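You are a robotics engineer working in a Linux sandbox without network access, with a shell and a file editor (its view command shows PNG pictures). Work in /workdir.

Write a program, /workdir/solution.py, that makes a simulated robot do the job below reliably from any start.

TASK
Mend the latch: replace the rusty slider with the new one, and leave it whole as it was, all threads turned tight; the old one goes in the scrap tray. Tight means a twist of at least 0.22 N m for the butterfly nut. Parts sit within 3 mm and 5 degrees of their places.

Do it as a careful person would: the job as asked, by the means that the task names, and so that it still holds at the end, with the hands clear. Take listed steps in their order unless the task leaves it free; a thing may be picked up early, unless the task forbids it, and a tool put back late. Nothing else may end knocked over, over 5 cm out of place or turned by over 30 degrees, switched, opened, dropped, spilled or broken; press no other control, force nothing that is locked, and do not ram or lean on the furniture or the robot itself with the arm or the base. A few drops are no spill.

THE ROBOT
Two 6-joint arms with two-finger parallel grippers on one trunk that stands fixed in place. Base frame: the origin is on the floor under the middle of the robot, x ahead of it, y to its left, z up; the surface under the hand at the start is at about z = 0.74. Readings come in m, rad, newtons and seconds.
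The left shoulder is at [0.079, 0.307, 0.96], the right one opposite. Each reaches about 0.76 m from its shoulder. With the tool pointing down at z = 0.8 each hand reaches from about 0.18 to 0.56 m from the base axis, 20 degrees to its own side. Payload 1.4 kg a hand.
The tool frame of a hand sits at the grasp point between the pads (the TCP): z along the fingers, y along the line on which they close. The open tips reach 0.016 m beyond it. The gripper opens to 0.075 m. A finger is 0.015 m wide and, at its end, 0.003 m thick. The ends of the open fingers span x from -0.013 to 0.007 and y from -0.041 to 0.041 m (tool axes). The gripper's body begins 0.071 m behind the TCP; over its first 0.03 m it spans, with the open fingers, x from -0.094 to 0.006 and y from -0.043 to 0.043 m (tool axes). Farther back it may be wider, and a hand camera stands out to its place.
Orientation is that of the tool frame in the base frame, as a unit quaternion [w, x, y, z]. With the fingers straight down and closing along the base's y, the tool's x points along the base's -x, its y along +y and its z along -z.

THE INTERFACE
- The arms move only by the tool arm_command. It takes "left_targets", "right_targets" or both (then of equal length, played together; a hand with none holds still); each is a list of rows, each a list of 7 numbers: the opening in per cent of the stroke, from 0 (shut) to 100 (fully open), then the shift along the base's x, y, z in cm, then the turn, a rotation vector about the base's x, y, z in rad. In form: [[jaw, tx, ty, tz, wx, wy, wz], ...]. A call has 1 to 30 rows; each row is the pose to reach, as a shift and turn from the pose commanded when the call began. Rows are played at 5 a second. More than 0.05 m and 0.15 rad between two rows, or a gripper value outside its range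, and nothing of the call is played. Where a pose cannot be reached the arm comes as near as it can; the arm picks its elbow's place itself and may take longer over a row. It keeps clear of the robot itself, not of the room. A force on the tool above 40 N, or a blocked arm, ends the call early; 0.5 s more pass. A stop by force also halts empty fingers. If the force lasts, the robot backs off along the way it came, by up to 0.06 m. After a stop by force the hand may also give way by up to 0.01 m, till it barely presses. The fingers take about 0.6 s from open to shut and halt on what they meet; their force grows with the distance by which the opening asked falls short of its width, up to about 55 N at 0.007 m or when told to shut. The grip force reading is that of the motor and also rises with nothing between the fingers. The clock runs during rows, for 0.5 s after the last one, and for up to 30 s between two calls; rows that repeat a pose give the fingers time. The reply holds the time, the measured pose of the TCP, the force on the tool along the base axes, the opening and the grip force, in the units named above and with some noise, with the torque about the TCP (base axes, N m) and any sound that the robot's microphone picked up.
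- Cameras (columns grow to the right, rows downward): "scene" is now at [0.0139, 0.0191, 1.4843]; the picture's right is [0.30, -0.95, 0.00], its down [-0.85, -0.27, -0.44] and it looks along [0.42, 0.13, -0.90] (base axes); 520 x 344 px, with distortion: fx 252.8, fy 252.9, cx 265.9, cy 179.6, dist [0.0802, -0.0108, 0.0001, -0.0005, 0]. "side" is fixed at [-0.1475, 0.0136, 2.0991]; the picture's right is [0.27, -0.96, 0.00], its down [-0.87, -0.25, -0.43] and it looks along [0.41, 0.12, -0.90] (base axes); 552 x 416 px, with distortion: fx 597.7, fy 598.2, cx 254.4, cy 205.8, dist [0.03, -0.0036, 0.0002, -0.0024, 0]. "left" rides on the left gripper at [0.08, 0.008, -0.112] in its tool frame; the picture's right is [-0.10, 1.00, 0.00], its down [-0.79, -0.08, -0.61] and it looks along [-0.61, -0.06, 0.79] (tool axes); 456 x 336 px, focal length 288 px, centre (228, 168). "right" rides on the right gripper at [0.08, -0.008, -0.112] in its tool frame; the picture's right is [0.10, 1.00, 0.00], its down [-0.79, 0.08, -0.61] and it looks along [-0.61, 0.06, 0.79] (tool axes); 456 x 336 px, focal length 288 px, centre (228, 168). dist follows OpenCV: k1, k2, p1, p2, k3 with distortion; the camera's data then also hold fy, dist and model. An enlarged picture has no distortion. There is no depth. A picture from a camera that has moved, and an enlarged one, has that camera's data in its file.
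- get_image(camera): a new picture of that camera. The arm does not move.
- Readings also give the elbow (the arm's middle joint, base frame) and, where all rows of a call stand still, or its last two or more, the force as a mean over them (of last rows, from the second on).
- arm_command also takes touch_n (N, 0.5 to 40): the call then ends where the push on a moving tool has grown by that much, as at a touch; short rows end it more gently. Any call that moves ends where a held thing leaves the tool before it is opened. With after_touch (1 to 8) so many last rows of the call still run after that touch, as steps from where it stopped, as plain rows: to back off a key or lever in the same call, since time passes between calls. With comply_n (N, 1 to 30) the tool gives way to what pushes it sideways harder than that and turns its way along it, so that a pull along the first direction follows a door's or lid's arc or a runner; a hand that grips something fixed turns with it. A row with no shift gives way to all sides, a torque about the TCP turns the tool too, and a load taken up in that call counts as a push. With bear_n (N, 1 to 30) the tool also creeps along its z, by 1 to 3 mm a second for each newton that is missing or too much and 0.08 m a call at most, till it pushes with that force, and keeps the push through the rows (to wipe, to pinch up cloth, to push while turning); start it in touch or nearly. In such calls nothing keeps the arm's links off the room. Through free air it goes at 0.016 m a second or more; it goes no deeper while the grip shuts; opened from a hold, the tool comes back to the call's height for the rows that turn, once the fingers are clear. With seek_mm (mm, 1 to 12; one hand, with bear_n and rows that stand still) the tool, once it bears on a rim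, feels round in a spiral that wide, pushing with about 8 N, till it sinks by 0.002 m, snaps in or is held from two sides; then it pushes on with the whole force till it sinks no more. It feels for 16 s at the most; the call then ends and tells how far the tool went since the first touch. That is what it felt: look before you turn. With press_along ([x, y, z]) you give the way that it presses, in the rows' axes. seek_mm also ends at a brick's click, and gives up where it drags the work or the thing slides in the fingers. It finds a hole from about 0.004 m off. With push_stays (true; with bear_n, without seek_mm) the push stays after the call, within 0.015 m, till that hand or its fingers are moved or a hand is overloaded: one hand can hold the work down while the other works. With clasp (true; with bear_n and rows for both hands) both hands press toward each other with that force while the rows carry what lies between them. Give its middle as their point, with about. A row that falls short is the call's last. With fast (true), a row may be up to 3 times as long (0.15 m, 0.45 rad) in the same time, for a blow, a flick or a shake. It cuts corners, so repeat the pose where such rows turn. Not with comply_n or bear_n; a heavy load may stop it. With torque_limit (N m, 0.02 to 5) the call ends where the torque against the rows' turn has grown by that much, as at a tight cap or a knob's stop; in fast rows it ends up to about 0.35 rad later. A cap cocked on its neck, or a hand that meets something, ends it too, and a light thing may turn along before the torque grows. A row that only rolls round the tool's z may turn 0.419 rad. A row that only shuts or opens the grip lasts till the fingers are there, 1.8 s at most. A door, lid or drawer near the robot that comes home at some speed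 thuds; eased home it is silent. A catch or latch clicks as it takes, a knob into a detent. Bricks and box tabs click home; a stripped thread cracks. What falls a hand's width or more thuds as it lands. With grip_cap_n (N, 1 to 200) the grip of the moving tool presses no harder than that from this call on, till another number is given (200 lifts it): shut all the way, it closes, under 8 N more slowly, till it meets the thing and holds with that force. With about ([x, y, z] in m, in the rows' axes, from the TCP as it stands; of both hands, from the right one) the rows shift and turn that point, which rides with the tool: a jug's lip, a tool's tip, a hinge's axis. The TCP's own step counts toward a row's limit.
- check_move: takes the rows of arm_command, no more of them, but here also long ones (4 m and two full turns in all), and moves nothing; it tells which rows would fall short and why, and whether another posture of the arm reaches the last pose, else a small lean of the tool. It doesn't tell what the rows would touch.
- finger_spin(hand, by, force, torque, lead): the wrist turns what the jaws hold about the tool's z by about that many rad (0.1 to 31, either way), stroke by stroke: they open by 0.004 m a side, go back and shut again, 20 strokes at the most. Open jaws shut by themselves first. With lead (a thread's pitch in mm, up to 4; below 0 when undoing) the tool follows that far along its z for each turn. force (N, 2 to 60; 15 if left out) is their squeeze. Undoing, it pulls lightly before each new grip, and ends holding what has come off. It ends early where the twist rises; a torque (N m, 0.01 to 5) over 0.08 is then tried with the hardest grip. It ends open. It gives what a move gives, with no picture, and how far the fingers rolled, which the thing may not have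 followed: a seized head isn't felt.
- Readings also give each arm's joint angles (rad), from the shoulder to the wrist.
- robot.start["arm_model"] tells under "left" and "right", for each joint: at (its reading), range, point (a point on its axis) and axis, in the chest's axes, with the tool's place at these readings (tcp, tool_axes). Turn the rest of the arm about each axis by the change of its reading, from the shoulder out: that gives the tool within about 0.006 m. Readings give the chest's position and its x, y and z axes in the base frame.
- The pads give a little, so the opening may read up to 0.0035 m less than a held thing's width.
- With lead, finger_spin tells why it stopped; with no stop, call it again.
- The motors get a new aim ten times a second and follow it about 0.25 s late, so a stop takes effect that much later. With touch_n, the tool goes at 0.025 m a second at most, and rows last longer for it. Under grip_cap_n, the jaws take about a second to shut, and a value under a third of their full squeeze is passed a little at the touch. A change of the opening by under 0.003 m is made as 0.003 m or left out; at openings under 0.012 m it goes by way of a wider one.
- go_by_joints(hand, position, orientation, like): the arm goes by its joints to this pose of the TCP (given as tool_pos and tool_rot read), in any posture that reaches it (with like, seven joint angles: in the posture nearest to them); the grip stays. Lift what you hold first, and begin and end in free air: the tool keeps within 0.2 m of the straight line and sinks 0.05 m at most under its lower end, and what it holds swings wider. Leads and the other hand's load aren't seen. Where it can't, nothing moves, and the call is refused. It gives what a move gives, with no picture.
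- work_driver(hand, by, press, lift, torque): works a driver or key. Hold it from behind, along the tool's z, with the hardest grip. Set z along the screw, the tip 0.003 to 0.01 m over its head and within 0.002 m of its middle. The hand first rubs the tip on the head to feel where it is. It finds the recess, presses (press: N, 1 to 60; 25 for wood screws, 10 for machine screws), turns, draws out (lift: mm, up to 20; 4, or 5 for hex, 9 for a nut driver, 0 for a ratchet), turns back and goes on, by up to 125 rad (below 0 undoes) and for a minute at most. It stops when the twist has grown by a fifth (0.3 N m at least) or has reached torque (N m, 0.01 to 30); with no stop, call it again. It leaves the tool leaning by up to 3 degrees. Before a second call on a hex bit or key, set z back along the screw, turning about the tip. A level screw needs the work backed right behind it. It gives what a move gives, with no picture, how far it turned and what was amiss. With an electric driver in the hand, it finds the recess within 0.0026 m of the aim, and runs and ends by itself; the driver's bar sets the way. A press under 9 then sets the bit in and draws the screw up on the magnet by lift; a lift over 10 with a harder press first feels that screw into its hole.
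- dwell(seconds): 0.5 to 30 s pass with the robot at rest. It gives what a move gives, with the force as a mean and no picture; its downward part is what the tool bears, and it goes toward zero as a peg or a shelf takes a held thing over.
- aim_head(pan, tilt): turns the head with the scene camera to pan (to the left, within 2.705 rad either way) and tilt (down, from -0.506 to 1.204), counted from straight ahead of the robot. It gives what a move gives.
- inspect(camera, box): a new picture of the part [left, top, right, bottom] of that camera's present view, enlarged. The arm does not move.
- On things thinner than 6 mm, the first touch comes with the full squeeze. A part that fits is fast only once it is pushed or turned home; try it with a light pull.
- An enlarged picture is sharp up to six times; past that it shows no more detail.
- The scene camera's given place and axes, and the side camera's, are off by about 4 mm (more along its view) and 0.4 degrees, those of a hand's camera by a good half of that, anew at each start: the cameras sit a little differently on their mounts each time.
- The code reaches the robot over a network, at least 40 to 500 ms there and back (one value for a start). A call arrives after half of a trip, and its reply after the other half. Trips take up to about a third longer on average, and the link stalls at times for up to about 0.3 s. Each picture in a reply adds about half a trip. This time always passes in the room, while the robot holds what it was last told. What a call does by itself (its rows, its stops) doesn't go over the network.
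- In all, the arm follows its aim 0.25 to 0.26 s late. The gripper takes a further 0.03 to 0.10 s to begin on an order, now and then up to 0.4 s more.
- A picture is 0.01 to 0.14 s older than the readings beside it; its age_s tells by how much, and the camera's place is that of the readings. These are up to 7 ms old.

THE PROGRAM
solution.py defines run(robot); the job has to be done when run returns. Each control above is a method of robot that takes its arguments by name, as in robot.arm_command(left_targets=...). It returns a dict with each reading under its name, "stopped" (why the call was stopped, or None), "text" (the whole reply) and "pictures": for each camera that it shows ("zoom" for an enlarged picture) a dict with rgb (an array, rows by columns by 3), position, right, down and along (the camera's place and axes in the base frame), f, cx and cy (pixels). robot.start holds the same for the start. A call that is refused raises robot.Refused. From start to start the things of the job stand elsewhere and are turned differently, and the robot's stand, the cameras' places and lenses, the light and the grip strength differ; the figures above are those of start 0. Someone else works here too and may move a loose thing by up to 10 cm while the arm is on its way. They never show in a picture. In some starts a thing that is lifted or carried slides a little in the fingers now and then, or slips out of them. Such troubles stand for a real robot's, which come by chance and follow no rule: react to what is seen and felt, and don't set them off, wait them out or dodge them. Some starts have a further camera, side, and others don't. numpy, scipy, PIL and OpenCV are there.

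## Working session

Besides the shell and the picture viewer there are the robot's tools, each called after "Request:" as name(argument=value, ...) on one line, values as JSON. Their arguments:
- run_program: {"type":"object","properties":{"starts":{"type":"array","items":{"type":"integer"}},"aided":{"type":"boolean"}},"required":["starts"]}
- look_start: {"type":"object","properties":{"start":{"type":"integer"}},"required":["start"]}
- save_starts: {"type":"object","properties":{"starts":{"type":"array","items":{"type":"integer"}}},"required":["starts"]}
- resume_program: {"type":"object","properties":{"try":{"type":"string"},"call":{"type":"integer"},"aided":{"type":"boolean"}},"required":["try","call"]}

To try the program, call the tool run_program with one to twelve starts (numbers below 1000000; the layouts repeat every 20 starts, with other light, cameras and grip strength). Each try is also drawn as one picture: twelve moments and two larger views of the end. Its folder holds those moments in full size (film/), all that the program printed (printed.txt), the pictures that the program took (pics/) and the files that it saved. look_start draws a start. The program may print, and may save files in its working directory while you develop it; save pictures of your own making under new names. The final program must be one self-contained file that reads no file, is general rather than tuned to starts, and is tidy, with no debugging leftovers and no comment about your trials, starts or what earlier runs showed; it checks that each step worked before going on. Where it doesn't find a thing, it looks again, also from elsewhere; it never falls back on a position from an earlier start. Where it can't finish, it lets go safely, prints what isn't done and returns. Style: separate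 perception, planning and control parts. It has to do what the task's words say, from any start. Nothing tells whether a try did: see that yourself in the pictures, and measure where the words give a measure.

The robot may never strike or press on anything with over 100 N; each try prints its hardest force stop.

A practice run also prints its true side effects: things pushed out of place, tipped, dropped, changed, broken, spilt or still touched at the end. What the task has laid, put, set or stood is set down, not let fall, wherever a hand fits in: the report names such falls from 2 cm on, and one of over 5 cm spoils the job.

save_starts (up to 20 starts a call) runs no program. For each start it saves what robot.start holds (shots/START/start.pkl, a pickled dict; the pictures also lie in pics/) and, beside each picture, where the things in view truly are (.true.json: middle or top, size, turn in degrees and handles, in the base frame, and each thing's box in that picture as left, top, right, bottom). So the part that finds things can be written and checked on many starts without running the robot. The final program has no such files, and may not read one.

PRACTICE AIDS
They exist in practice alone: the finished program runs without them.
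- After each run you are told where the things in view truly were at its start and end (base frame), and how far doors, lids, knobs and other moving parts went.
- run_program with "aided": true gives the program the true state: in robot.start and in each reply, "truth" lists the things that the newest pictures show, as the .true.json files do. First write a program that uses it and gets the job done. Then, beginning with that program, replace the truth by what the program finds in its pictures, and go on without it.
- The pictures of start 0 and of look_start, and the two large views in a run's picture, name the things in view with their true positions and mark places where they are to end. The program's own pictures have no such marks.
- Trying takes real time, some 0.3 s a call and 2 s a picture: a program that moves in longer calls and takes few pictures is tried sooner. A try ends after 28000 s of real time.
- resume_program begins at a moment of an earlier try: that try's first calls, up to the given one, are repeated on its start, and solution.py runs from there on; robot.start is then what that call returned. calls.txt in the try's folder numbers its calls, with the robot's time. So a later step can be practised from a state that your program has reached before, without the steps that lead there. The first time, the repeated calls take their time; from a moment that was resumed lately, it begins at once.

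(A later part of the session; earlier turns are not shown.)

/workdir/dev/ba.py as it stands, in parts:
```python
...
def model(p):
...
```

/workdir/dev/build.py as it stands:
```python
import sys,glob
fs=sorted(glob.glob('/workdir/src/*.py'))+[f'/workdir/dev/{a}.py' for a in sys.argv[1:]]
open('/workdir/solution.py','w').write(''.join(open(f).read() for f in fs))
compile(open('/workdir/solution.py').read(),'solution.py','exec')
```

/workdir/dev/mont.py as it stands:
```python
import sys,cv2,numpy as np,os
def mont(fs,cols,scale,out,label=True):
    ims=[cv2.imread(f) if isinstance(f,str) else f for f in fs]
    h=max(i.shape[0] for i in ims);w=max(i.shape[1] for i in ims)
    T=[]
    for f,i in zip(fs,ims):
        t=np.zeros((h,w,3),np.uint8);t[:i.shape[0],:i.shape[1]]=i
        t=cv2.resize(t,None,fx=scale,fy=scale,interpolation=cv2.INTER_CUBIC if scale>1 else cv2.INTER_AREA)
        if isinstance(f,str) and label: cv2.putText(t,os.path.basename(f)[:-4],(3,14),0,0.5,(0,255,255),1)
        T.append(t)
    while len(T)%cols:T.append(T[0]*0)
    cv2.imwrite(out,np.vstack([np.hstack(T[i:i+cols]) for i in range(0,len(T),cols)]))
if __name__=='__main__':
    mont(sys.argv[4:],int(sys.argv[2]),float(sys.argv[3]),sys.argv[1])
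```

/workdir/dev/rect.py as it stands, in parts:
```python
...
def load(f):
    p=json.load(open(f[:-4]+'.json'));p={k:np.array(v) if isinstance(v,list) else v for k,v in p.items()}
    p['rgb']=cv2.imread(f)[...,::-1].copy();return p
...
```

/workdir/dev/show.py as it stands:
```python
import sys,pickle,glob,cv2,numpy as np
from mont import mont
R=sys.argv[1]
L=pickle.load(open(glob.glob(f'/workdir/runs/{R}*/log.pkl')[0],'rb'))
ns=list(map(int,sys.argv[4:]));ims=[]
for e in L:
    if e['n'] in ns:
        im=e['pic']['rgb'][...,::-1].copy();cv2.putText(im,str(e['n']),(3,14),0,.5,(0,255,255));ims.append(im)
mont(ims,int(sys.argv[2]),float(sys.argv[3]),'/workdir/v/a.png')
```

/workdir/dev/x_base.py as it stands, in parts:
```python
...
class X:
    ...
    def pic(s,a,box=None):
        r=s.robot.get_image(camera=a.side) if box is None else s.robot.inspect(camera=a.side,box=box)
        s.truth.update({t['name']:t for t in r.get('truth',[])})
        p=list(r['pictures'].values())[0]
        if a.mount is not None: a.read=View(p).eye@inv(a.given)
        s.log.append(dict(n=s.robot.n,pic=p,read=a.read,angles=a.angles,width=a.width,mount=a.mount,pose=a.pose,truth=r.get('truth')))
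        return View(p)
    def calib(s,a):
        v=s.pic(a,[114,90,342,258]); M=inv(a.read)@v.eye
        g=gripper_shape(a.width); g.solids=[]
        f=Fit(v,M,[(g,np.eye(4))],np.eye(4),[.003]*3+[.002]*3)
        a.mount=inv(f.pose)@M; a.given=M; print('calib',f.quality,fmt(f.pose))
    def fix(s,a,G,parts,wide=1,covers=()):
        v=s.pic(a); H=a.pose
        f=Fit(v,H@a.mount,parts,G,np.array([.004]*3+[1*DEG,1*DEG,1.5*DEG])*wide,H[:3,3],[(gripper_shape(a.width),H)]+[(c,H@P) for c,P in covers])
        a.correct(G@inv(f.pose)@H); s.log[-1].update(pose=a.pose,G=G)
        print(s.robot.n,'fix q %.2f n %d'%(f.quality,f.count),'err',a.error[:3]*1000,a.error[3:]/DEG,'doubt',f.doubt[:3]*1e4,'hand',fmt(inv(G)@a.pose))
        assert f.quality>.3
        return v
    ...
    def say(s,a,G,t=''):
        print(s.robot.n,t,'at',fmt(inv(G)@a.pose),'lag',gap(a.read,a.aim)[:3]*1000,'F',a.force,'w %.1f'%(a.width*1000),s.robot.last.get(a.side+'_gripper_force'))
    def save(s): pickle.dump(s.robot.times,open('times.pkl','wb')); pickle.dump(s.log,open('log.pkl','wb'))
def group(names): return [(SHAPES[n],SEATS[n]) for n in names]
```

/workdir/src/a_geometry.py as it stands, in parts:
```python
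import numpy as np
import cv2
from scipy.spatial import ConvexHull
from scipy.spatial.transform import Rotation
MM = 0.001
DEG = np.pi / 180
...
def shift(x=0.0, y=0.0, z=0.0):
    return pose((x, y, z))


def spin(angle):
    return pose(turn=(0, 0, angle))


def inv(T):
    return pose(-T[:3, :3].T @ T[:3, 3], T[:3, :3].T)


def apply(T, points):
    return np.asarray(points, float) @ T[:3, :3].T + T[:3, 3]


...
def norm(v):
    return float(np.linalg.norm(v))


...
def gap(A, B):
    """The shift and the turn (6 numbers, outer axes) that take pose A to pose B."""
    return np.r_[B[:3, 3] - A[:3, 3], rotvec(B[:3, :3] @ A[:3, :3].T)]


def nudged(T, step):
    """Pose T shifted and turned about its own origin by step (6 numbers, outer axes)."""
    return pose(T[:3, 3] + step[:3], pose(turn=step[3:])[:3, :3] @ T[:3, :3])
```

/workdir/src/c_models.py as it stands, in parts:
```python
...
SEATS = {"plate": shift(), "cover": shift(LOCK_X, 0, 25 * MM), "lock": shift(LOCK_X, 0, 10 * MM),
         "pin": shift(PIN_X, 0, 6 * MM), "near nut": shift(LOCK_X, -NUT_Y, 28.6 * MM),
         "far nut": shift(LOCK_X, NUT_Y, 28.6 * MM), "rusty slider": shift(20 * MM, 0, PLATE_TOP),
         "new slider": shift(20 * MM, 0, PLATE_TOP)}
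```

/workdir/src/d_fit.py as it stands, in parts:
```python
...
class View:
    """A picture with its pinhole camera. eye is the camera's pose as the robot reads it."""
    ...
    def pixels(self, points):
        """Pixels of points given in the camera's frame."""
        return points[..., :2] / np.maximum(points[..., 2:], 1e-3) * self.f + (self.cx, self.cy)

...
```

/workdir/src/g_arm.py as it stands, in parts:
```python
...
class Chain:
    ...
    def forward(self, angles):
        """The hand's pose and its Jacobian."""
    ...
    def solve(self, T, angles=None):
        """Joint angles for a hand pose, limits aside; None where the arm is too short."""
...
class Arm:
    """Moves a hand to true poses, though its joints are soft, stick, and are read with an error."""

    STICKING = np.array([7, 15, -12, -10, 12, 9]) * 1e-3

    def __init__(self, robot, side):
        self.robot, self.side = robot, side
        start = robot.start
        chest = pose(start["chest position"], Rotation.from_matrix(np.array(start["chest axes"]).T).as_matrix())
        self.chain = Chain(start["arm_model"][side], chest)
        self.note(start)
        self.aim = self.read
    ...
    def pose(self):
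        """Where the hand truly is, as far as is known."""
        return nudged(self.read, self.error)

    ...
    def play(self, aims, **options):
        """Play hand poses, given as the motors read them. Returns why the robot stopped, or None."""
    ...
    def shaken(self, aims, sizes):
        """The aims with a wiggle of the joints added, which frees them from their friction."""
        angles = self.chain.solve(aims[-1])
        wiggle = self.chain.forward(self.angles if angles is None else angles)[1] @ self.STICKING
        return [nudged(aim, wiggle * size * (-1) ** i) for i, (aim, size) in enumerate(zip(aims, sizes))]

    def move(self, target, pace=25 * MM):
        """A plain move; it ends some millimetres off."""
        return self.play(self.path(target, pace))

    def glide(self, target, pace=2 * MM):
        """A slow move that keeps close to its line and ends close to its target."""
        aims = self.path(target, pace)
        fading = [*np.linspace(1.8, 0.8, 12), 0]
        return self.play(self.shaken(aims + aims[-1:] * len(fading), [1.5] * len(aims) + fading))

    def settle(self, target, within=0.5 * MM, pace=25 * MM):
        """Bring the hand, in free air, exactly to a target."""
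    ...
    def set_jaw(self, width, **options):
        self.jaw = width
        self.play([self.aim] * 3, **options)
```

Request:
run_program(starts=[1], aided=true)

```text
start 1: the program ran to its end; ended at 244 s after 96 calls; force stops 0; side effects: dr rusty is still touched; picture: runs/008_start1/film.png
truly, at the start (base frame, m): latch plate middle [0.384, 0.278, 0.759], turned -84.0 degrees; slider middle [0.367, 0.053, 0.757], turned -10.0 degrees; latch cover middle [0.388, 0.238, 0.775], turned -84.0 degrees; stop pin middle [0.381, 0.306, 0.765], turned -84.0 degrees; butterfly nut middle [0.336, 0.233, 0.78], turned -84.0 degrees; butterfly nut middle [0.44, 0.244, 0.78], turned -84.0 degrees; cylinder lock middle [0.388, 0.238, 0.776], turned -84.0 degrees; rusty slider middle [0.386, 0.258, 0.775], turned -84.0 degrees; scrap top [0.378, -0.121, 0.744], turned -108.0 degrees; lock holder middle [0.44, 0.53, 0.76], turned -90.0 degrees; scrap tray middle [0.378, -0.121, 0.752], turned -108.0 degrees; latch leaflet middle [0.628, 0.461, 0.873], turned -92.0 degrees; radio leaflet middle [0.659, -0.04, 0.873], turned 90.0 degrees
truly, at the end (base frame, m): latch plate middle [0.384, 0.278, 0.759], turned -84.0 degrees; slider middle [0.367, 0.053, 0.757], turned -10.0 degrees; latch cover middle [0.388, 0.238, 0.775], turned -84.0 degrees; stop pin middle [0.413, 0.529, 0.781], turned 1.0 degrees; butterfly nut middle [0.336, 0.233, 0.78], turned -84.0 degrees; butterfly nut middle [0.44, 0.244, 0.78], turned -84.0 degrees; cylinder lock middle [0.464, 0.53, 0.772], turned 0.0 degrees; rusty slider middle [0.383, 0.282, 0.775], turned -84.0 degrees; scrap top [0.378, -0.121, 0.744], turned -108.0 degrees; lock holder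 middle [0.439, 0.53, 0.76], turned -88.0 degrees; latch leaflet middle [0.628, 0.461, 0.873], turned -92.0 degrees; scrap tray middle [0.378, -0.121, 0.752], turned -108.0 degrees
.6 2. ] hand [-27.1   0.3  54.6] [-0.2  0.1 90.2]
52 fix q 0.53 n 1342 err [1.2 1.  1.9] [-0.1 -3.3  0.3] doubt [1.2 1.2 1.7] hand [-28.    0.1  28.4] [ 0.2 -0.1 89.9]
53 shut at [-27.8  -0.2  28.4] [ 0.4 -0.1 89.9] lag [ 0.4 -0.   0.3] F [-0.2  0.   0.4] w 15.0 59.8
54 fix q 0.55 n 1367 err [1.4 1.1 1.8] [-0.1 -3.2  0.2] doubt [1.1 1.2 1.6] hand [-28.3  -0.   28.2] [ 0.1  0.1 89.8]
55 up at [-28.7  -1.1  28.8] [-0.1  0.2 90.1] lag [ 1.1 -0.5 10.2] F [-3.6  0.5 -5. ] w 14.9 59.9
   !! 56 arm_command ['heard: pop']
57 up at [-29.1  -0.6  74.8] [-0.1  0.  90.2] lag [ 0.7 -1.  -0.8] F [-2.1 -0.4 -0.3] w 14.9 60.8
58 fix q 0.58 n 1565 err [1.2 0.4 1.7] [-0.1 -3.1  0.1] doubt [2.1 2.3 2.3] hand [-28.6  -0.8  74.8] [-0.2 -0.  90. ]
held pin q 0.39 53 [  0.9  -0.2 -22.7] [  1.5  -1.6 -89.8] exp [ -0.   -0.4 -22.2] [ -0.1  -0.1 -89.8]
held pin q 0.43 73 [  1.6  -0.1 -22.5] [  2.5  -2.5 -89.8] exp [ -0.   -0.4 -22.2] [ -0.1  -0.1 -89.8]
62 fix q 0.68 n 391 err [0.8 5.8 2.6] [ 0.8 -3.  -1.4] doubt [6.5 5.3 7.7] hand [-24.    4.3  87.2] [ 0.3 -1.5 87.6]
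67 fix q 0.68 n 398 err [-0.1  6.9  1.8] [ 0.9 -3.  -1.2] doubt [3.  3.5 5.8] hand [-26.    2.3  67.4] [-0.3 -0.1 90.2]
72 fix q 0.68 n 392 err [-0.5  7.   1.5] [ 0.8 -3.  -1.2] doubt [3.  3.6 6. ] hand [-27.8   0.1  66.8] [ 0.1  0.5 89.7]
74 down at [-24.5  -0.9  58.8] [ 0.2 -0.2 89.8] lag [-1.9  0.9 -1.6] F [-2.  -1.5  0.1] w 14.4 60.4
75 down at [-26.5  -0.8  44.6] [-0.   0.5 89.8] lag [ 0.2  0.8 -0.9] F [-3.5 -3.3 -0.8] w 14.3 60.1
77 fix q 0.70 n 408 err [-0.1  6.7  2.1] [ 0.9 -2.8 -1.7] doubt [2.4 3.1 5.4] hand [-25.9   0.1  45.3] [ 0.2  0.4 89.2]
CALL 78
81 fix q 0.53 n 1190 err [1.2 1.8 3.9] [ 0.3 -2.9  0.4] doubt [5.8 4.  4.4] hand [-79.1   0.5 103.2] [-0.6 -0.2  2.5]
86 fix q 0.49 n 1088 err [1.6 1.2 3.9] [ 0.2 -2.9  0.4] doubt [3.1 2.6 3. ] hand [-81.9   0.6  61.8] [-0.   0.1 -0.1]
91 fix q 0.49 n 974 err [1.5 1.  3.9] [ 0.1 -3.1  0.3] doubt [1.7 1.8 2.3] hand [-80.9   0.3  31.8] [ 0.2  0.1 -0. ]
92 shut at [-81.3   0.2  31.6] [ 0.2 -0.   0. ] lag [-0.1  0.4  0.2] F [-0.2  1.3 -0.2] w 29.5 60.2
93 pull at [-90.    0.6  31.5] [ 0.1 -0.5  0.2] lag [-0.6 -0.1  0.5] F [2.1 0.8 0. ] w 29.5 59.8
94 pull at [-96.9   0.5  31.4] [ 0.1 -0.5  0.2] lag [-0.6  1.1  0.6] F [-1.5  0.  -0.1] w 29.5 60.0
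95 pull at [-105.6    0.4   31.5] [ 0.1 -0.5  0.3] lag [-0.4  0.3  0.5] F [ 0.2 -0.9 -0.3] w 29.5 60.0
96 fix q 0.48 n 964 err [1.5 0.8 4.2] [ 0.3 -3.2  0.2] doubt [2.8 1.6 2.4] hand [-105.     0.1   32. ] [ 0.2 -0.3  0.1]
```

```bash
cd /workdir; R=$(ls -d runs/* | tail -1); head -n -14 $R/printed.txt | cut -c1-170; python3 -c "
import pickle
T=pickle.load(open('$R/times.pkl','rb'));t0=0;o=[]
for n,k,dt,t in T:
    o.append(f'{n}{k[0]}:{dt:.1f}'+(f'/{t-t0:.1f}' if t else ''));t0=t or t0
print(*o, sum(x[2] for x in T))"
```

```text
calib 0.7702744403899799 [ 0.6  0.4 -3. ] [-0. -0.  0.]
4 fix q 0.58 n 1586 err [ 0.9 -0.3  2.5] [-0.3 -3.1  0.3] doubt [3.  2.6 3.1] hand [ 36.5  -2.5 104.1] [ 1.6 -2.3 90.2]
8 fix q 0.61 n 1522 err [ 1.3 -1.2  1.6] [-0.5 -3.1  0.2] doubt [1.9 1.6 2.6] hand [40.9  0.  72.3] [-0.5  0.  89.8]
13 fix q 0.60 n 1403 err [ 1.5 -1.6  1.3] [-0.5 -3.1  0.1] doubt [1.4 1.1 2.2] hand [41.4  2.6 48.7] [-0.2 -0.3 89.9]
14 shut at [40.6  2.4 48.3] [ 0.2 -0.  89.9] lag [-0.2 -0.5  0.1] F [ 0.5 -0.4  0.4] w 22.9 60.2
15 fix q 0.61 n 1435 err [ 1.3 -1.4  1.4] [-0.4 -2.9  0.2] doubt [1.3 1.2 2.2] hand [39.9  2.6 48.7] [ 0.1  0.1 89.9]
   !! 16 arm_command ['heard: pop']
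16 up at [40.6  1.  54.6] [ 0.2 -0.4 89.8] lag [-1.1  0.5  3.4] F [ 2.9 -0.7 -2.1] w 22.9 59.9
18 up at [38.6 -1.8 90.1] [ 0.   0.3 89.5] lag [ 1.9 -1.2  2.9] F [-1.1  0.4 -1.2] w 22.9 59.7
19 fix q 0.60 n 1400 err [ 1.1 -2.1  1.5] [-0.3 -3.2  0.1] doubt [2.8 2.7 2.9] hand [38.9 -1.5 90.5] [ 0.1  0.  89.5]
held lock q 0.52 166 [ -1.6  -0.5 -39.8] [ -0.1  -0.2 -89.9] exp [ -2.6  -0.2 -38.7] [ -0.1  -0.1 -89.9]
held lock q 0.57 238 [ -1.   -0.5 -39.9] [  0.3  -0.8 -89.9] exp [ -2.6  -0.2 -38.7] [ -0.1  -0.1 -89.9]
23 fix q 0.66 n 255 err [-1.4  4.8  2.7] [ 0.8 -3.1 -0. ] doubt [14.1  7.4 11.5] hand [ 23.7  10.6 102.8] [ 0.6 -1.4 88.8]
28 fix q 0.67 n 246 err [-1.7  5.5  2.2] [ 0.9 -3.1 -0.1] doubt [5.1 4.3 8.4] hand [25.4  5.2 80.7] [-0.1 -0.  89.9]
33 fix q 0.68 n 243 err [-2.   5.3  2.4] [ 0.9 -3.  -0.1] doubt [5.4 4.5 8.6] hand [26.1  3.  84. ] [-0.2  0.1 89.9]
35 down at [26.   4.2 73.7] [ 0.1 -0.1 89.7] lag [-0.1 -1.6 -0. ] F [ 1.7  1.5 -0.4] w 22.9 59.9
37 down at [24.3  2.7 44.6] [-0.1  0.1 89.6] lag [ 1.6 -0.1 -0.9] F [-2.9 -2.5 -0.6] w 22.9 60.2
39 fix q 0.64 n 265 err [-0.   4.   2.6] [ 0.8 -3.  -1.2] doubt [4.2 3.2 6.7] hand [25.9  2.4 45. ] [-0.4  0.2 88.5]
42 fix q 0.59 n 1604 err [0.9 1.9 1.5] [-0.1 -3.1  0.4] doubt [3.2 3.  2.9] hand [-27.9   1.9  99.4] [-1.5  0.1 91.9]
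47 fix q 0.57 n 1501 err [1.  1.1 1.9] [-0.3 -3.   0.3] doubt [1.4 1.6 2. ] hand [-27.1   0.3  54.6] [-0.2  0.1 90.2]
52 fix q 0.53 n 1342 err [1.2 1.  1.9] [-0.1 -3.3  0.3] doubt [1.2 1.2 1.7] hand [-28.    0.1  28.4] [ 0.2 -0.1 89.9]
53 shut at [-27.8  -0.2  28.4] [ 0.4 -0.1 89.9] lag [ 0.4 -0.   0.3] F [-0.2  0.   0.4] w 15.0 59.8
54 fix q 0.55 n 1367 err [1.4 1.1 1.8] [-0.1 -3.2  0.2] doubt [1.1 1.2 1.6] hand [-28.3  -0.   28.2] [ 0.1  0.1 89.8]
55 up at [-28.7  -1.1  28.8] [-0.1  0.2 90.1] lag [ 1.1 -0.5 10.2] F [-3.6  0.5 -5. ] w 14.9 59.9
   !! 56 arm_command ['heard: pop']
57 up at [-29.1  -0.6  74.8] [-0.1  0.  90.2] lag [ 0.7 -1.  -0.8] F [-2.1 -0.4 -0.3] w 14.9 60.8
58 fix q 0.58 n 1565 err [1.2 0.4 1.7] [-0.1 -3.1  0.1] doubt [2.1 2.3 2.3] hand [-28.6  -0.8  74.8] [-0.2 -0.  90. ]
held pin q 0.39 53 [  0.9  -0.2 -22.7] [  1.5  -1.6 -89.8] exp [ -0.   -0.4 -22.2] [ -0.1  -0.1 -89.8]
held pin q 0.43 73 [  1.6  -0.1 -22.5] [  2.5  -2.5 -89.8] exp [ -0.   -0.4 -22.2] [ -0.1  -0.1 -89.8]
62 fix q 0.68 n 391 err [0.8 5.8 2.6] [ 0.8 -3.  -1.4] doubt [6.5 5.3 7.7] hand [-24.    4.3  87.2] [ 0.3 -1.5 87.6]
1a:1.6/3.8 2i:0.5 3a:1.1/2.9 4g:0.7 5a:1.8/4.4 6a:1.5/3.5 7a:1.8/3.5 8g:0.4 9a:2.5/5.5 10a:1.9/3.5 11a:1.6/3.5 12a:1.7/3.4 13g:0.4 14a:2.3/2.3 15g:0.9 16a:8.9/5.1 17a:6.8/4.6 18a:2.3/2.9 19g:0.8 20i:1.1 21a:0.9/2.4 22a:2.4/3.3 23g:1.0 24a:3.1/3.9 25a:3.5/3.5 26a:3.0/3.5 27a:2.8/3.7 28g:0.8 29a:2.7/3.8 30a:2.7/3.5 31a:3.0/3.5 32a:2.8/3.5 33g:0.7 34i:0.7 35a:3.5/5.3 36a:4.4/4.7 37a:2.3/2.5 38a:1.1/1.5 39g:0.4 40a:0.7/1.4 41a:1.6/3.1 42g:0.7 43a:2.1/4.2 44a:1.6/3.5 45a:2.1/3.5 46a:1.7/3.5 47g:0.7 48a:2.7/5.6 49a:1.7/3.5 50a:2.2/3.4 51a:1.7/3.5 52g:0.7 53a:3.2/2.4 54g:1.0 55a:12.0/5.0 56a:10.1/4.7 57a:2.5/2.9 58g:0.9 59i:1.3 60a:1.1/2.0 61a:3.3/3.1 62g:0.5 63a:3.2/3.9 64a:3.4/3.5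 65a:4.1/3.5 66a:3.0/3.4 67g:0.8 68a:3.5/3.9 69a:2.9/3.5 70a:3.2/3.4 71a:3.4/3.6 72g:0.6 73i:0.7 74a:4.3/5.0 75a:5.1/4.9 76a:1.2/1.5 77g:0.4 78a:0.7/1.4 79a:2.6/4.7 80a:0.9/1.6 81g:0.7 82a:2.6/4.2 83a:3.3/3.5 84a:2.6/3.5 85a:2.1/3.5 86g:0.6 87a:3.3/5.4 88a:1.3/1.0 89a:1.9/3.4 90a:2.1/3.5 91g:0.6 92a:2.6/2.1 93a:7.2/4.3 94a:7.2/4.3 95a:6.1/4.0 96g:0.7 227.8483259677887
```

```bash
cd /workdir
cat > dev/x2.py <<'E'
import itertools
def run(robot):
    x=X(robot); a=x.L; rng=np.random.default_rng(0)
    x.R.move(pose((.25,-.35,.95)))
    for P in ((.3,.25,.85),(.49,.2,.85)):
        a.move(pose(P))
        for name,amps in [('A',np.linspace(1.8,.8,12)),('B',np.linspace(3,.8,12)),('C',np.linspace(2.5,1,7)),('E',np.linspace(3,.8,12))]:
            D=[]
            for k in range(9):
                T=nudged(pose(P),rng.normal(size=6)*6*np.array([.001]*3+[.003]*3))
                q=a.chain.solve(T);J=a.chain.forward(q)[1];d=a.STICKING
                if name=='E': d=min((d*np.array((1,)+s) for s in itertools.product((1,-1),repeat=5)),key=lambda d:norm(J[:3]@d))
                a.play([nudged(T,J@d*s*(-1)**i) for i,s in enumerate([*amps,0])])
                D.append(np.r_[(q-a.chain.solve(a.read)),gap(a.read,T)[:3]]*1000)
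            print(P[0],name,np.mean(D,0),np.std(D,0),(J@d)[:3]*1000, np.sign(d) if name=='E' else '')
E
python3 dev/build.py x_base x2
```

```text
(no output)
```

Request:
run_program(starts=[1,8], aided=true)

```text
start 1: the program ran to its end; ended at 226 s after 75 calls; force stops 0; side effects: none; picture: runs/009_start1/film.png
truly, at the start (base frame, m): latch plate middle [0.384, 0.278, 0.759], turned -84.0 degrees; slider middle [0.367, 0.053, 0.757], turned -10.0 degrees; latch cover middle [0.388, 0.238, 0.775], turned -84.0 degrees; stop pin middle [0.381, 0.306, 0.765], turned -84.0 degrees; butterfly nut middle [0.336, 0.233, 0.78], turned -84.0 degrees; butterfly nut middle [0.44, 0.244, 0.78], turned -84.0 degrees; cylinder lock middle [0.388, 0.238, 0.776], turned -84.0 degrees; rusty slider middle [0.386, 0.258, 0.775], turned -84.0 degrees; scrap top [0.378, -0.121, 0.744], turned -108.0 degrees; lock holder middle [0.44, 0.53, 0.76], turned -90.0 degrees; scrap tray middle [0.378, -0.121, 0.752], turned -108.0 degrees; latch leaflet middle [0.628, 0.461, 0.873], turned -92.0 degrees; radio leaflet middle [0.659, -0.04, 0.873], turned 90.0 degrees
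truly, at the end (base frame, m): latch plate middle [0.384, 0.278, 0.759], turned -84.0 degrees; slider middle [0.367, 0.053, 0.757], turned -10.0 degrees; latch cover middle [0.388, 0.238, 0.775], turned -84.0 degrees; stop pin middle [0.381, 0.306, 0.765], turned -84.0 degrees; butterfly nut middle [0.336, 0.233, 0.78], turned -84.0 degrees; butterfly nut middle [0.44, 0.244, 0.78], turned -84.0 degrees; cylinder lock middle [0.388, 0.238, 0.776], turned -84.0 degrees; rusty slider middle [0.386, 0.258, 0.775], turned -84.0 degrees; scrap top [0.378, -0.121, 0.744], turned -108.0 degrees; latch leaflet middle [0.628, 0.461, 0.873], turned -92.0 degrees; radio leaflet middle [0.66, -0.048, 0.873], turned 90.0 degrees; scrap tray middle [0.378, -0.121, 0.752], turned -108.0 degrees; lock holder middle [0.44, 0.53, 0.76], turned -90.0 degrees; radio cabinet middle [0.865, 0.19, 0.779], turned 90.0 degrees; radio valve middle [0.82, -0.06, 0.783], turned 90.0 degrees; speaker horn middle [0.815, 0.492, 0.841], turned 65.0 degrees
0.3 A [ 0.   0.7 -5.   0.5 -1.  -2.3  1.6 -0.4  0.8] [1.2 1.8 1.7 2.3 0.8 1.9 0.8 0.3 0.4] [ 5.3 -0.7 -1.8] 
0.3 B [-0.2 -0.  -3.1 -0.5 -1.6 -0.5  1.2 -0.4  0.6] [1.8 2.4 2.  1.8 1.1 2.8 0.5 0.5 0.5] [ 5.3 -0.9 -1.6] 
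0.3 C [-0.9  0.5 -4.2  2.4 -1.7 -4.4  0.9 -0.   0.8] [1.3 2.3 3.2 3.8 1.6 2.8 0.8 0.4 0.6] [ 5.2 -0.7 -1.9] 
0.3 E [-0.8  0.1 -4.5  1.4 -0.6 -1.1  1.3 -0.1  0.9] [1.5 1.4 1.9 2.4 2.  1.9 0.5 0.2 0.3] [-0.2  0.1  0.7] [ 1. -1.  1. -1.  1.  1.]
   !! 45 arm_command ['the left forearm leant on something, up to 5 N']
0.49 A [ 0.   2.1 -9.3  5.2 -1.  -1.3  0.9 -0.3  1.3] [1.5 3.1 6.3 4.4 1.4 1.2 1.8 0.7 1.7] [ 3.9 -2.1 -4.2] 
   !! 50 arm_command ['the left forearm leant on something, up to 11 N', 'stopped in row 3 (left hand): the arm was blocked; the commanded pose is now the measured one']
   !! 51 arm_command ['the left forearm leant on something, up to 5 N']
   !! 57 arm_command ['the left forearm leant on something, up to 5 N']
0.49 B [ 1.3 -0.9 -6.   8.9 -3.  -2.7 -0.8 -0.8  2. ] [ 1.8  8.3 20.9  4.   1.4  1.6  4.9  0.9  1.9] [ 4.  -2.1 -4.2] 
0.49 C [  1.9   2.  -16.6  17.   -2.8  -2.7  -0.5  -1.2   3.4] [1.6 3.  5.8 3.9 1.1 1.3 0.6 0.8 0.7] [ 3.7 -2.  -4.5] 
0.49 E [  1.4  -0.4 -14.8  12.2  -1.9  -2.2   0.7  -1.    3.8] [1.4 3.3 4.9 1.8 1.2 1.7 0.8 0.5 1.4] [ 0.7 -0.6  3.1] [ 1. -1.  1. -1.  1. -1.]

start 8: the program ran to its end; ended at 226 s after 75 calls; force stops 0; side effects: none; picture: runs/009_start8/film.png
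truly, at the start (base frame, m): latch plate middle [0.466, 0.187, 0.759], turned -76.0 degrees; slider middle [0.469, -0.071, 0.757], turned -166.0 degrees; latch cover middle [0.475, 0.148, 0.775], turned -76.0 degrees; stop pin middle [0.459, 0.214, 0.765], turned -76.0 degrees; butterfly nut middle [0.425, 0.135, 0.78], turned -76.0 degrees; butterfly nut middle [0.526, 0.16, 0.78], turned -76.0 degrees; cylinder lock middle [0.475, 0.148, 0.776], turned -76.0 degrees; rusty slider middle [0.471, 0.167, 0.775], turned -76.0 degrees; scrap top [0.469, -0.212, 0.744], turned -86.0 degrees; scrap tray middle [0.469, -0.212, 0.752], turned -86.0 degrees; lock holder middle [0.54, 0.48, 0.76], turned -90.0 degrees; latch leaflet middle [0.725, 0.365, 0.873], turned -92.0 degrees
truly, at the end (base frame, m): latch plate middle [0.466, 0.187, 0.759], turned -76.0 degrees; slider middle [0.469, -0.071, 0.757], turned -166.0 degrees; latch cover middle [0.475, 0.148, 0.775], turned -76.0 degrees; stop pin middle [0.459, 0.214, 0.765], turned -76.0 degrees; butterfly nut middle [0.425, 0.135, 0.78], turned -76.0 degrees; butterfly nut middle [0.526, 0.16, 0.78], turned -76.0 degrees; cylinder lock middle [0.475, 0.148, 0.776], turned -76.0 degrees; rusty slider middle [0.471, 0.167, 0.775], turned -76.0 degrees; scrap top [0.469, -0.212, 0.744], turned -86.0 degrees; latch leaflet middle [0.725, 0.365, 0.873], turned -92.0 degrees; lock holder middle [0.54, 0.48, 0.76], turned -90.0 degrees; scrap tray middle [0.469, -0.212, 0.752], turned -86.0 degrees; radio leaflet middle [0.759, -0.09, 0.873], turned 90.0 degrees
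0.3 A [ 0.8 -1.5 -2.7  1.3  1.3  0.2  0.8 -0.1  0.9] [1.7 1.5 1.6 2.1 1.1 2.  0.5 0.3 0.4] [ 5.3 -0.7 -1.8] 
0.3 B [ 0.3 -1.7 -0.4 -0.4  1.4  1.1  0.4  0.1  0.4] [2.  2.  2.1 1.3 0.8 2.6 0.7 0.5 0.4] [ 5.3 -0.9 -1.6] 
0.3 C [-0.7 -2.  -1.4  0.9 -1.1 -1.1  0.5 -0.1  0.7] [1.4 1.9 2.6 2.5 1.8 1.9 0.9 0.4 0.4] [ 5.2 -0.7 -1.9] 
0.3 E [ 1.8 -0.3 -3.8  1.7  1.5  1.   0.9 -0.4  0.8] [1.8 1.8 1.5 1.1 1.4 2.3 0.3 0.4 0.2] [-0.2  0.1  0.7] [ 1. -1.  1. -1.  1.  1.]
0.49 A [ 0.6 -1.7 -9.9  3.2  1.7 -0.1  2.  -0.4  2.9] [0.7 1.7 4.5 3.2 0.7 1.5 1.5 0.4 1.2] [ 3.9 -2.1 -4.2] 
0.49 B [ 1.3 -1.2 -7.9  2.2  1.7  0.8  1.6 -0.7  2.3] [1.2 4.  6.1 3.7 2.  1.4 1.5 0.5 2.1] [ 4.  -2.1 -4.2] 
0.49 C [ 0.6 -0.2 -6.8  4.1 -2.1  0.   0.6 -0.8  1.7] [1.4 3.8 9.2 5.2 1.7 1.2 1.4 0.7 1. ] [ 3.7 -2.  -4.5] 
0.49 E [ 1.2  0.  -7.9  2.   1.2  0.7  1.5 -0.7  1.7] [1.3 2.7 2.6 3.7 1.3 1.3 1.  0.7 1.1] [ 0.7 -0.6  3.1] [ 1. -1.  1. -1.  1. -1.]
```

```bash
cd /workdir
python3 - <<'E'
import pickle
s=open('src/g_arm.py').read()
s=s.replace("STICKING = np.array([7, 15, -12, -10, 12, 9]) * 1e-3","STICKING = np.array([7, 16, 19, 13, 12, 9]) * 1e-3 * np.array(list(itertools.product((1, -1), repeat=6)))")
s=s.replace("""        wiggle = self.chain.forward(self.angles if angles is None else angles)[1] @ self.STICKING
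""","""        wiggles = self.STICKING @ self.chain.forward(self.angles if angles is None else angles)[1].T
        wiggle = wiggles[np.linalg.norm(wiggles[:32, :3], axis=1).argmin()]
""").replace("np.linspace(1.8, 0.8, 12)","np.linspace(2.6, 0.8, 11)").replace("[1.5] * len","[2.0] * len")
open('src/g_arm.py','w').write(s)
s=open('src/a_geometry.py').read().replace("import numpy as np\nimport cv2\n","import itertools\n\nimport cv2\nimport numpy as np\n")
open('src/a_geometry.py','w').write(s)
E
cat > dev/x3.py <<'E'
def run(robot):
    print(list(robot.start))
    x=X(robot); a=x.L; robot=x.robot
    G=pose((.384,.278,.74),(0,0,-84*DEG))
    a.set_jaw(.075); x.calib(a); x.calib(x.R)
    a.error=np.r_[.0012,.001,.002,0,-3*DEG,0]
    names=['plate','cover','near nut','far nut','rusty slider']
    robot.aim_head(pan=.6,tilt=1.1); sc=View(robot.get_image(camera='scene')['pictures']['scene'])
    def head(P,w=44):
        u,v=sc.pixels(apply(inv(sc.eye),P)); r=robot.inspect(camera='scene',box=[int(u-w),int(v-w*.66),int(u+w),int(v+w*.66)])
        x.log.append(dict(n=robot.n,pic=r['pictures']['zoom'],truth=r['truth'])); print([(t['centre'],t['yaw'],t['tilt']) for t in r['truth'] if t['name']=='rusty slider'])
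    try:
      seat=G@SEATS['rusty slider']; grip=shift(-.102,0,.010)@spin(90*DEG)
      a.jaw=.03
      a.move(shift(z=.06)@seat@grip); x.fix(a,G,group(names),1.5)
      a.settle(seat@grip,pace=6*MM); x.fix(a,G,group(names))
      a.set_jaw(0); x.say(a,G,'shut')
      names.remove('rusty slider')
      for d in (40,80,120):
          a.glide(seat@shift(-d*MM)@grip,5*MM); x.say(a,G,'pull')
      head(apply(G,[-.08,0,.02]))
      a.glide(seat@shift(-.12,0,.02)@grip,5*MM); x.say(a,G,'lift'); print(gap(a.read,a.aim)[3:]/DEG,a.torque)
      head(apply(G,[-.08,0,.02]))
      a.settle(seat@shift(-.12,0,.02)@grip); x.say(a,G,'lift')
      head(apply(G,[-.08,0,.02]))
      x.pic(a); print('CALL',robot.n)
      a.move(seat@shift(-.12,0,.08)@grip); a.move(seat@shift(-.3,-.1,.08)@grip)
      head(apply(G,[0,0,.02]))
      b=x.R
      b.move(pose((.3,-.05,.9),(0,0,1.2)))
      for P in (pose((.14,0,.16),(0,.6,0))@spin(np.pi),pose((.11,-.02,.07),(0,.3,0))@spin(2.9)):
          b.move(G@P); robot.dwell(seconds=.5); x.pic(b)
    finally: x.save()
E
python3 - <<'E'
s=open('/workdir/dev/x3.py').read()
i=s.index("      b=x.R")
s=s[:i]+"""      a.move(seat@shift(-.16,0,.08)@grip)
      for P,box in ((shift(-.04,0,.085),[114,0,342,168]),(shift(-.04,-.03,.085)@pose(turn=(.35,0,0)),[114,0,342,168]),(shift(.04,0,.085),[114,0,342,168])):
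          a.move(G@P@spin(90*DEG)); robot.dwell(seconds=.5); x.pic(a); x.pic(a,box)
      head(apply(G,[.13,0,.08]))
    finally: x.save()
"""
open('/workdir/dev/x3.py','w').write(s)
E
python3 dev/build.py x_base x3
```

```text
(no output)
```

Request:
resume_program(try="008_start1", call=78, aided=true)

```text
start 1: the program ran to its end; ended at 265 s after 43 calls; force stops 0; side effects: dr rusty is still touched; picture: runs/010_start1/film.png
truly, at the start (base frame, m): latch plate middle [0.384, 0.278, 0.759], turned -84.0 degrees; slider middle [0.367, 0.053, 0.757], turned -10.0 degrees; latch cover middle [0.388, 0.238, 0.775], turned -84.0 degrees; stop pin middle [0.381, 0.306, 0.765], turned -84.0 degrees; butterfly nut middle [0.336, 0.233, 0.78], turned -84.0 degrees; butterfly nut middle [0.44, 0.244, 0.78], turned -84.0 degrees; cylinder lock middle [0.388, 0.238, 0.776], turned -84.0 degrees; rusty slider middle [0.386, 0.258, 0.775], turned -84.0 degrees; scrap top [0.378, -0.121, 0.744], turned -108.0 degrees; lock holder middle [0.44, 0.53, 0.76], turned -90.0 degrees; scrap tray middle [0.378, -0.121, 0.752], turned -108.0 degrees; latch leaflet middle [0.628, 0.461, 0.873], turned -92.0 degrees; radio leaflet middle [0.659, -0.04, 0.873], turned 90.0 degrees
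truly, at the end (base frame, m): latch plate middle [0.384, 0.278, 0.759], turned -84.0 degrees; slider middle [0.367, 0.053, 0.757], turned -10.0 degrees; latch cover middle [0.388, 0.238, 0.775], turned -84.0 degrees; stop pin middle [0.413, 0.529, 0.781], turned 1.0 degrees; butterfly nut middle [0.336, 0.233, 0.78], turned -84.0 degrees; butterfly nut middle [0.44, 0.244, 0.78], turned -84.0 degrees; cylinder lock middle [0.464, 0.53, 0.772], turned 0.0 degrees; rusty slider middle [0.398, 0.139, 0.833], turned -84.0 degrees; scrap top [0.378, -0.121, 0.744], turned -108.0 degrees; lock holder middle [0.439, 0.53, 0.76], turned -88.0 degrees; latch leaflet middle [0.628, 0.461, 0.873], turned -92.0 degrees; scrap tray middle [0.378, -0.121, 0.752], turned -108.0 degrees; radio leaflet middle [0.659, -0.04, 0.873], turned 90.0 degrees
['stopped', 'text', 'time', 'left_tool_pos', 'left_tool_rot', 'left_ft_force', 'left_ft_torque', 'left_width', 'left_gripper_force', 'left_joint angles', 'left_elbow', 'right_tool_pos', 'right_tool_rot', 'right_ft_force', 'right_ft_torque', 'right_width', 'right_gripper_force', 'right_joint angles', 'right_elbow', "left joints allow a turn about the tool's z of", 'chest position', 'chest axes', 'head pan, tilt', 'truth', 'pictures', 'arm_model']
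calib 0.8238700997703029 [ 1.2  0.7 -3. ] [-0. -0.  0.]
calib 0.8176545251943723 [ 0.6 -1.4  4.7] [ 0. -0. -0.]
7 fix q 0.64 n 1353 err [0.8 3.4 1.1] [ 0.3 -3.1  0.5] doubt [3.6 3.6 4.4] hand [-85.4  -2.2  95.8] [-0.5  0.2 91. ]
11 fix q 0.57 n 975 err [1.5 2.5 1.3] [ 0.4 -3.6  0.2] doubt [1.7 1.3 2.7] hand [-81.    0.2  27.9] [ 0.6 -0.4 89.7]
12 shut at [-81.5   0.3  27.6] [ 0.6 -0.2 89.8] lag [ 0.3 -0.6  0.3] F [-0.2 -0.1  0.4] w 6.7 60.3
14 pull at [-122.4   -0.3   28. ] [-0.  -0.2 90. ] lag [ 0.3 -0.4 -0. ] F [-2.7 -0.5 -0.4] w 6.7 59.7
16 pull at [-160.7    0.4   27.9] [-0.3 -0.5 90. ] lag [-0.6  1.3  0.1] F [ 2.2  0.6 -0.1] w 6.7 59.8
17 pull at [-199.8    0.8   28.2] [-0.2 -0.6 90.1] lag [-1.   2.1 -0.2] F [1.1 0.8 0.1] w 6.7 60.0
[([0.373, 0.377, 0.775], -84.0, 0)]
19 lift at [-204.9   -1.7   41.2] [ 0.3  0.9 90. ] lag [ 2.  -2.7  6.8] F [-1.5 -1.2 -2.9] w 6.7 60.3
[-0.7 -0.5  0. ] [ 0.2  0.1 -0. ]
[([0.371, 0.383, 0.784], -84.0, 2)]
24 lift at [-202.     0.1   46.9] [ 0.1  0.  90. ] lag [-0.1  0.   0.5] F [ 1.9  1.  -3.4] w 6.7 60.1
[([0.372, 0.381, 0.791], -84.0, 1)]
CALL 26
[([0.254, 0.553, 0.852], -84.0, 2)]
[([0.398, 0.139, 0.833], -84.0, 1)]
```

```bash
cd /workdir; python3 dev/show.py 010 3 1 11 18 25 26 29 33 34 37 38 41 42 43
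```

```text
(no output)
```

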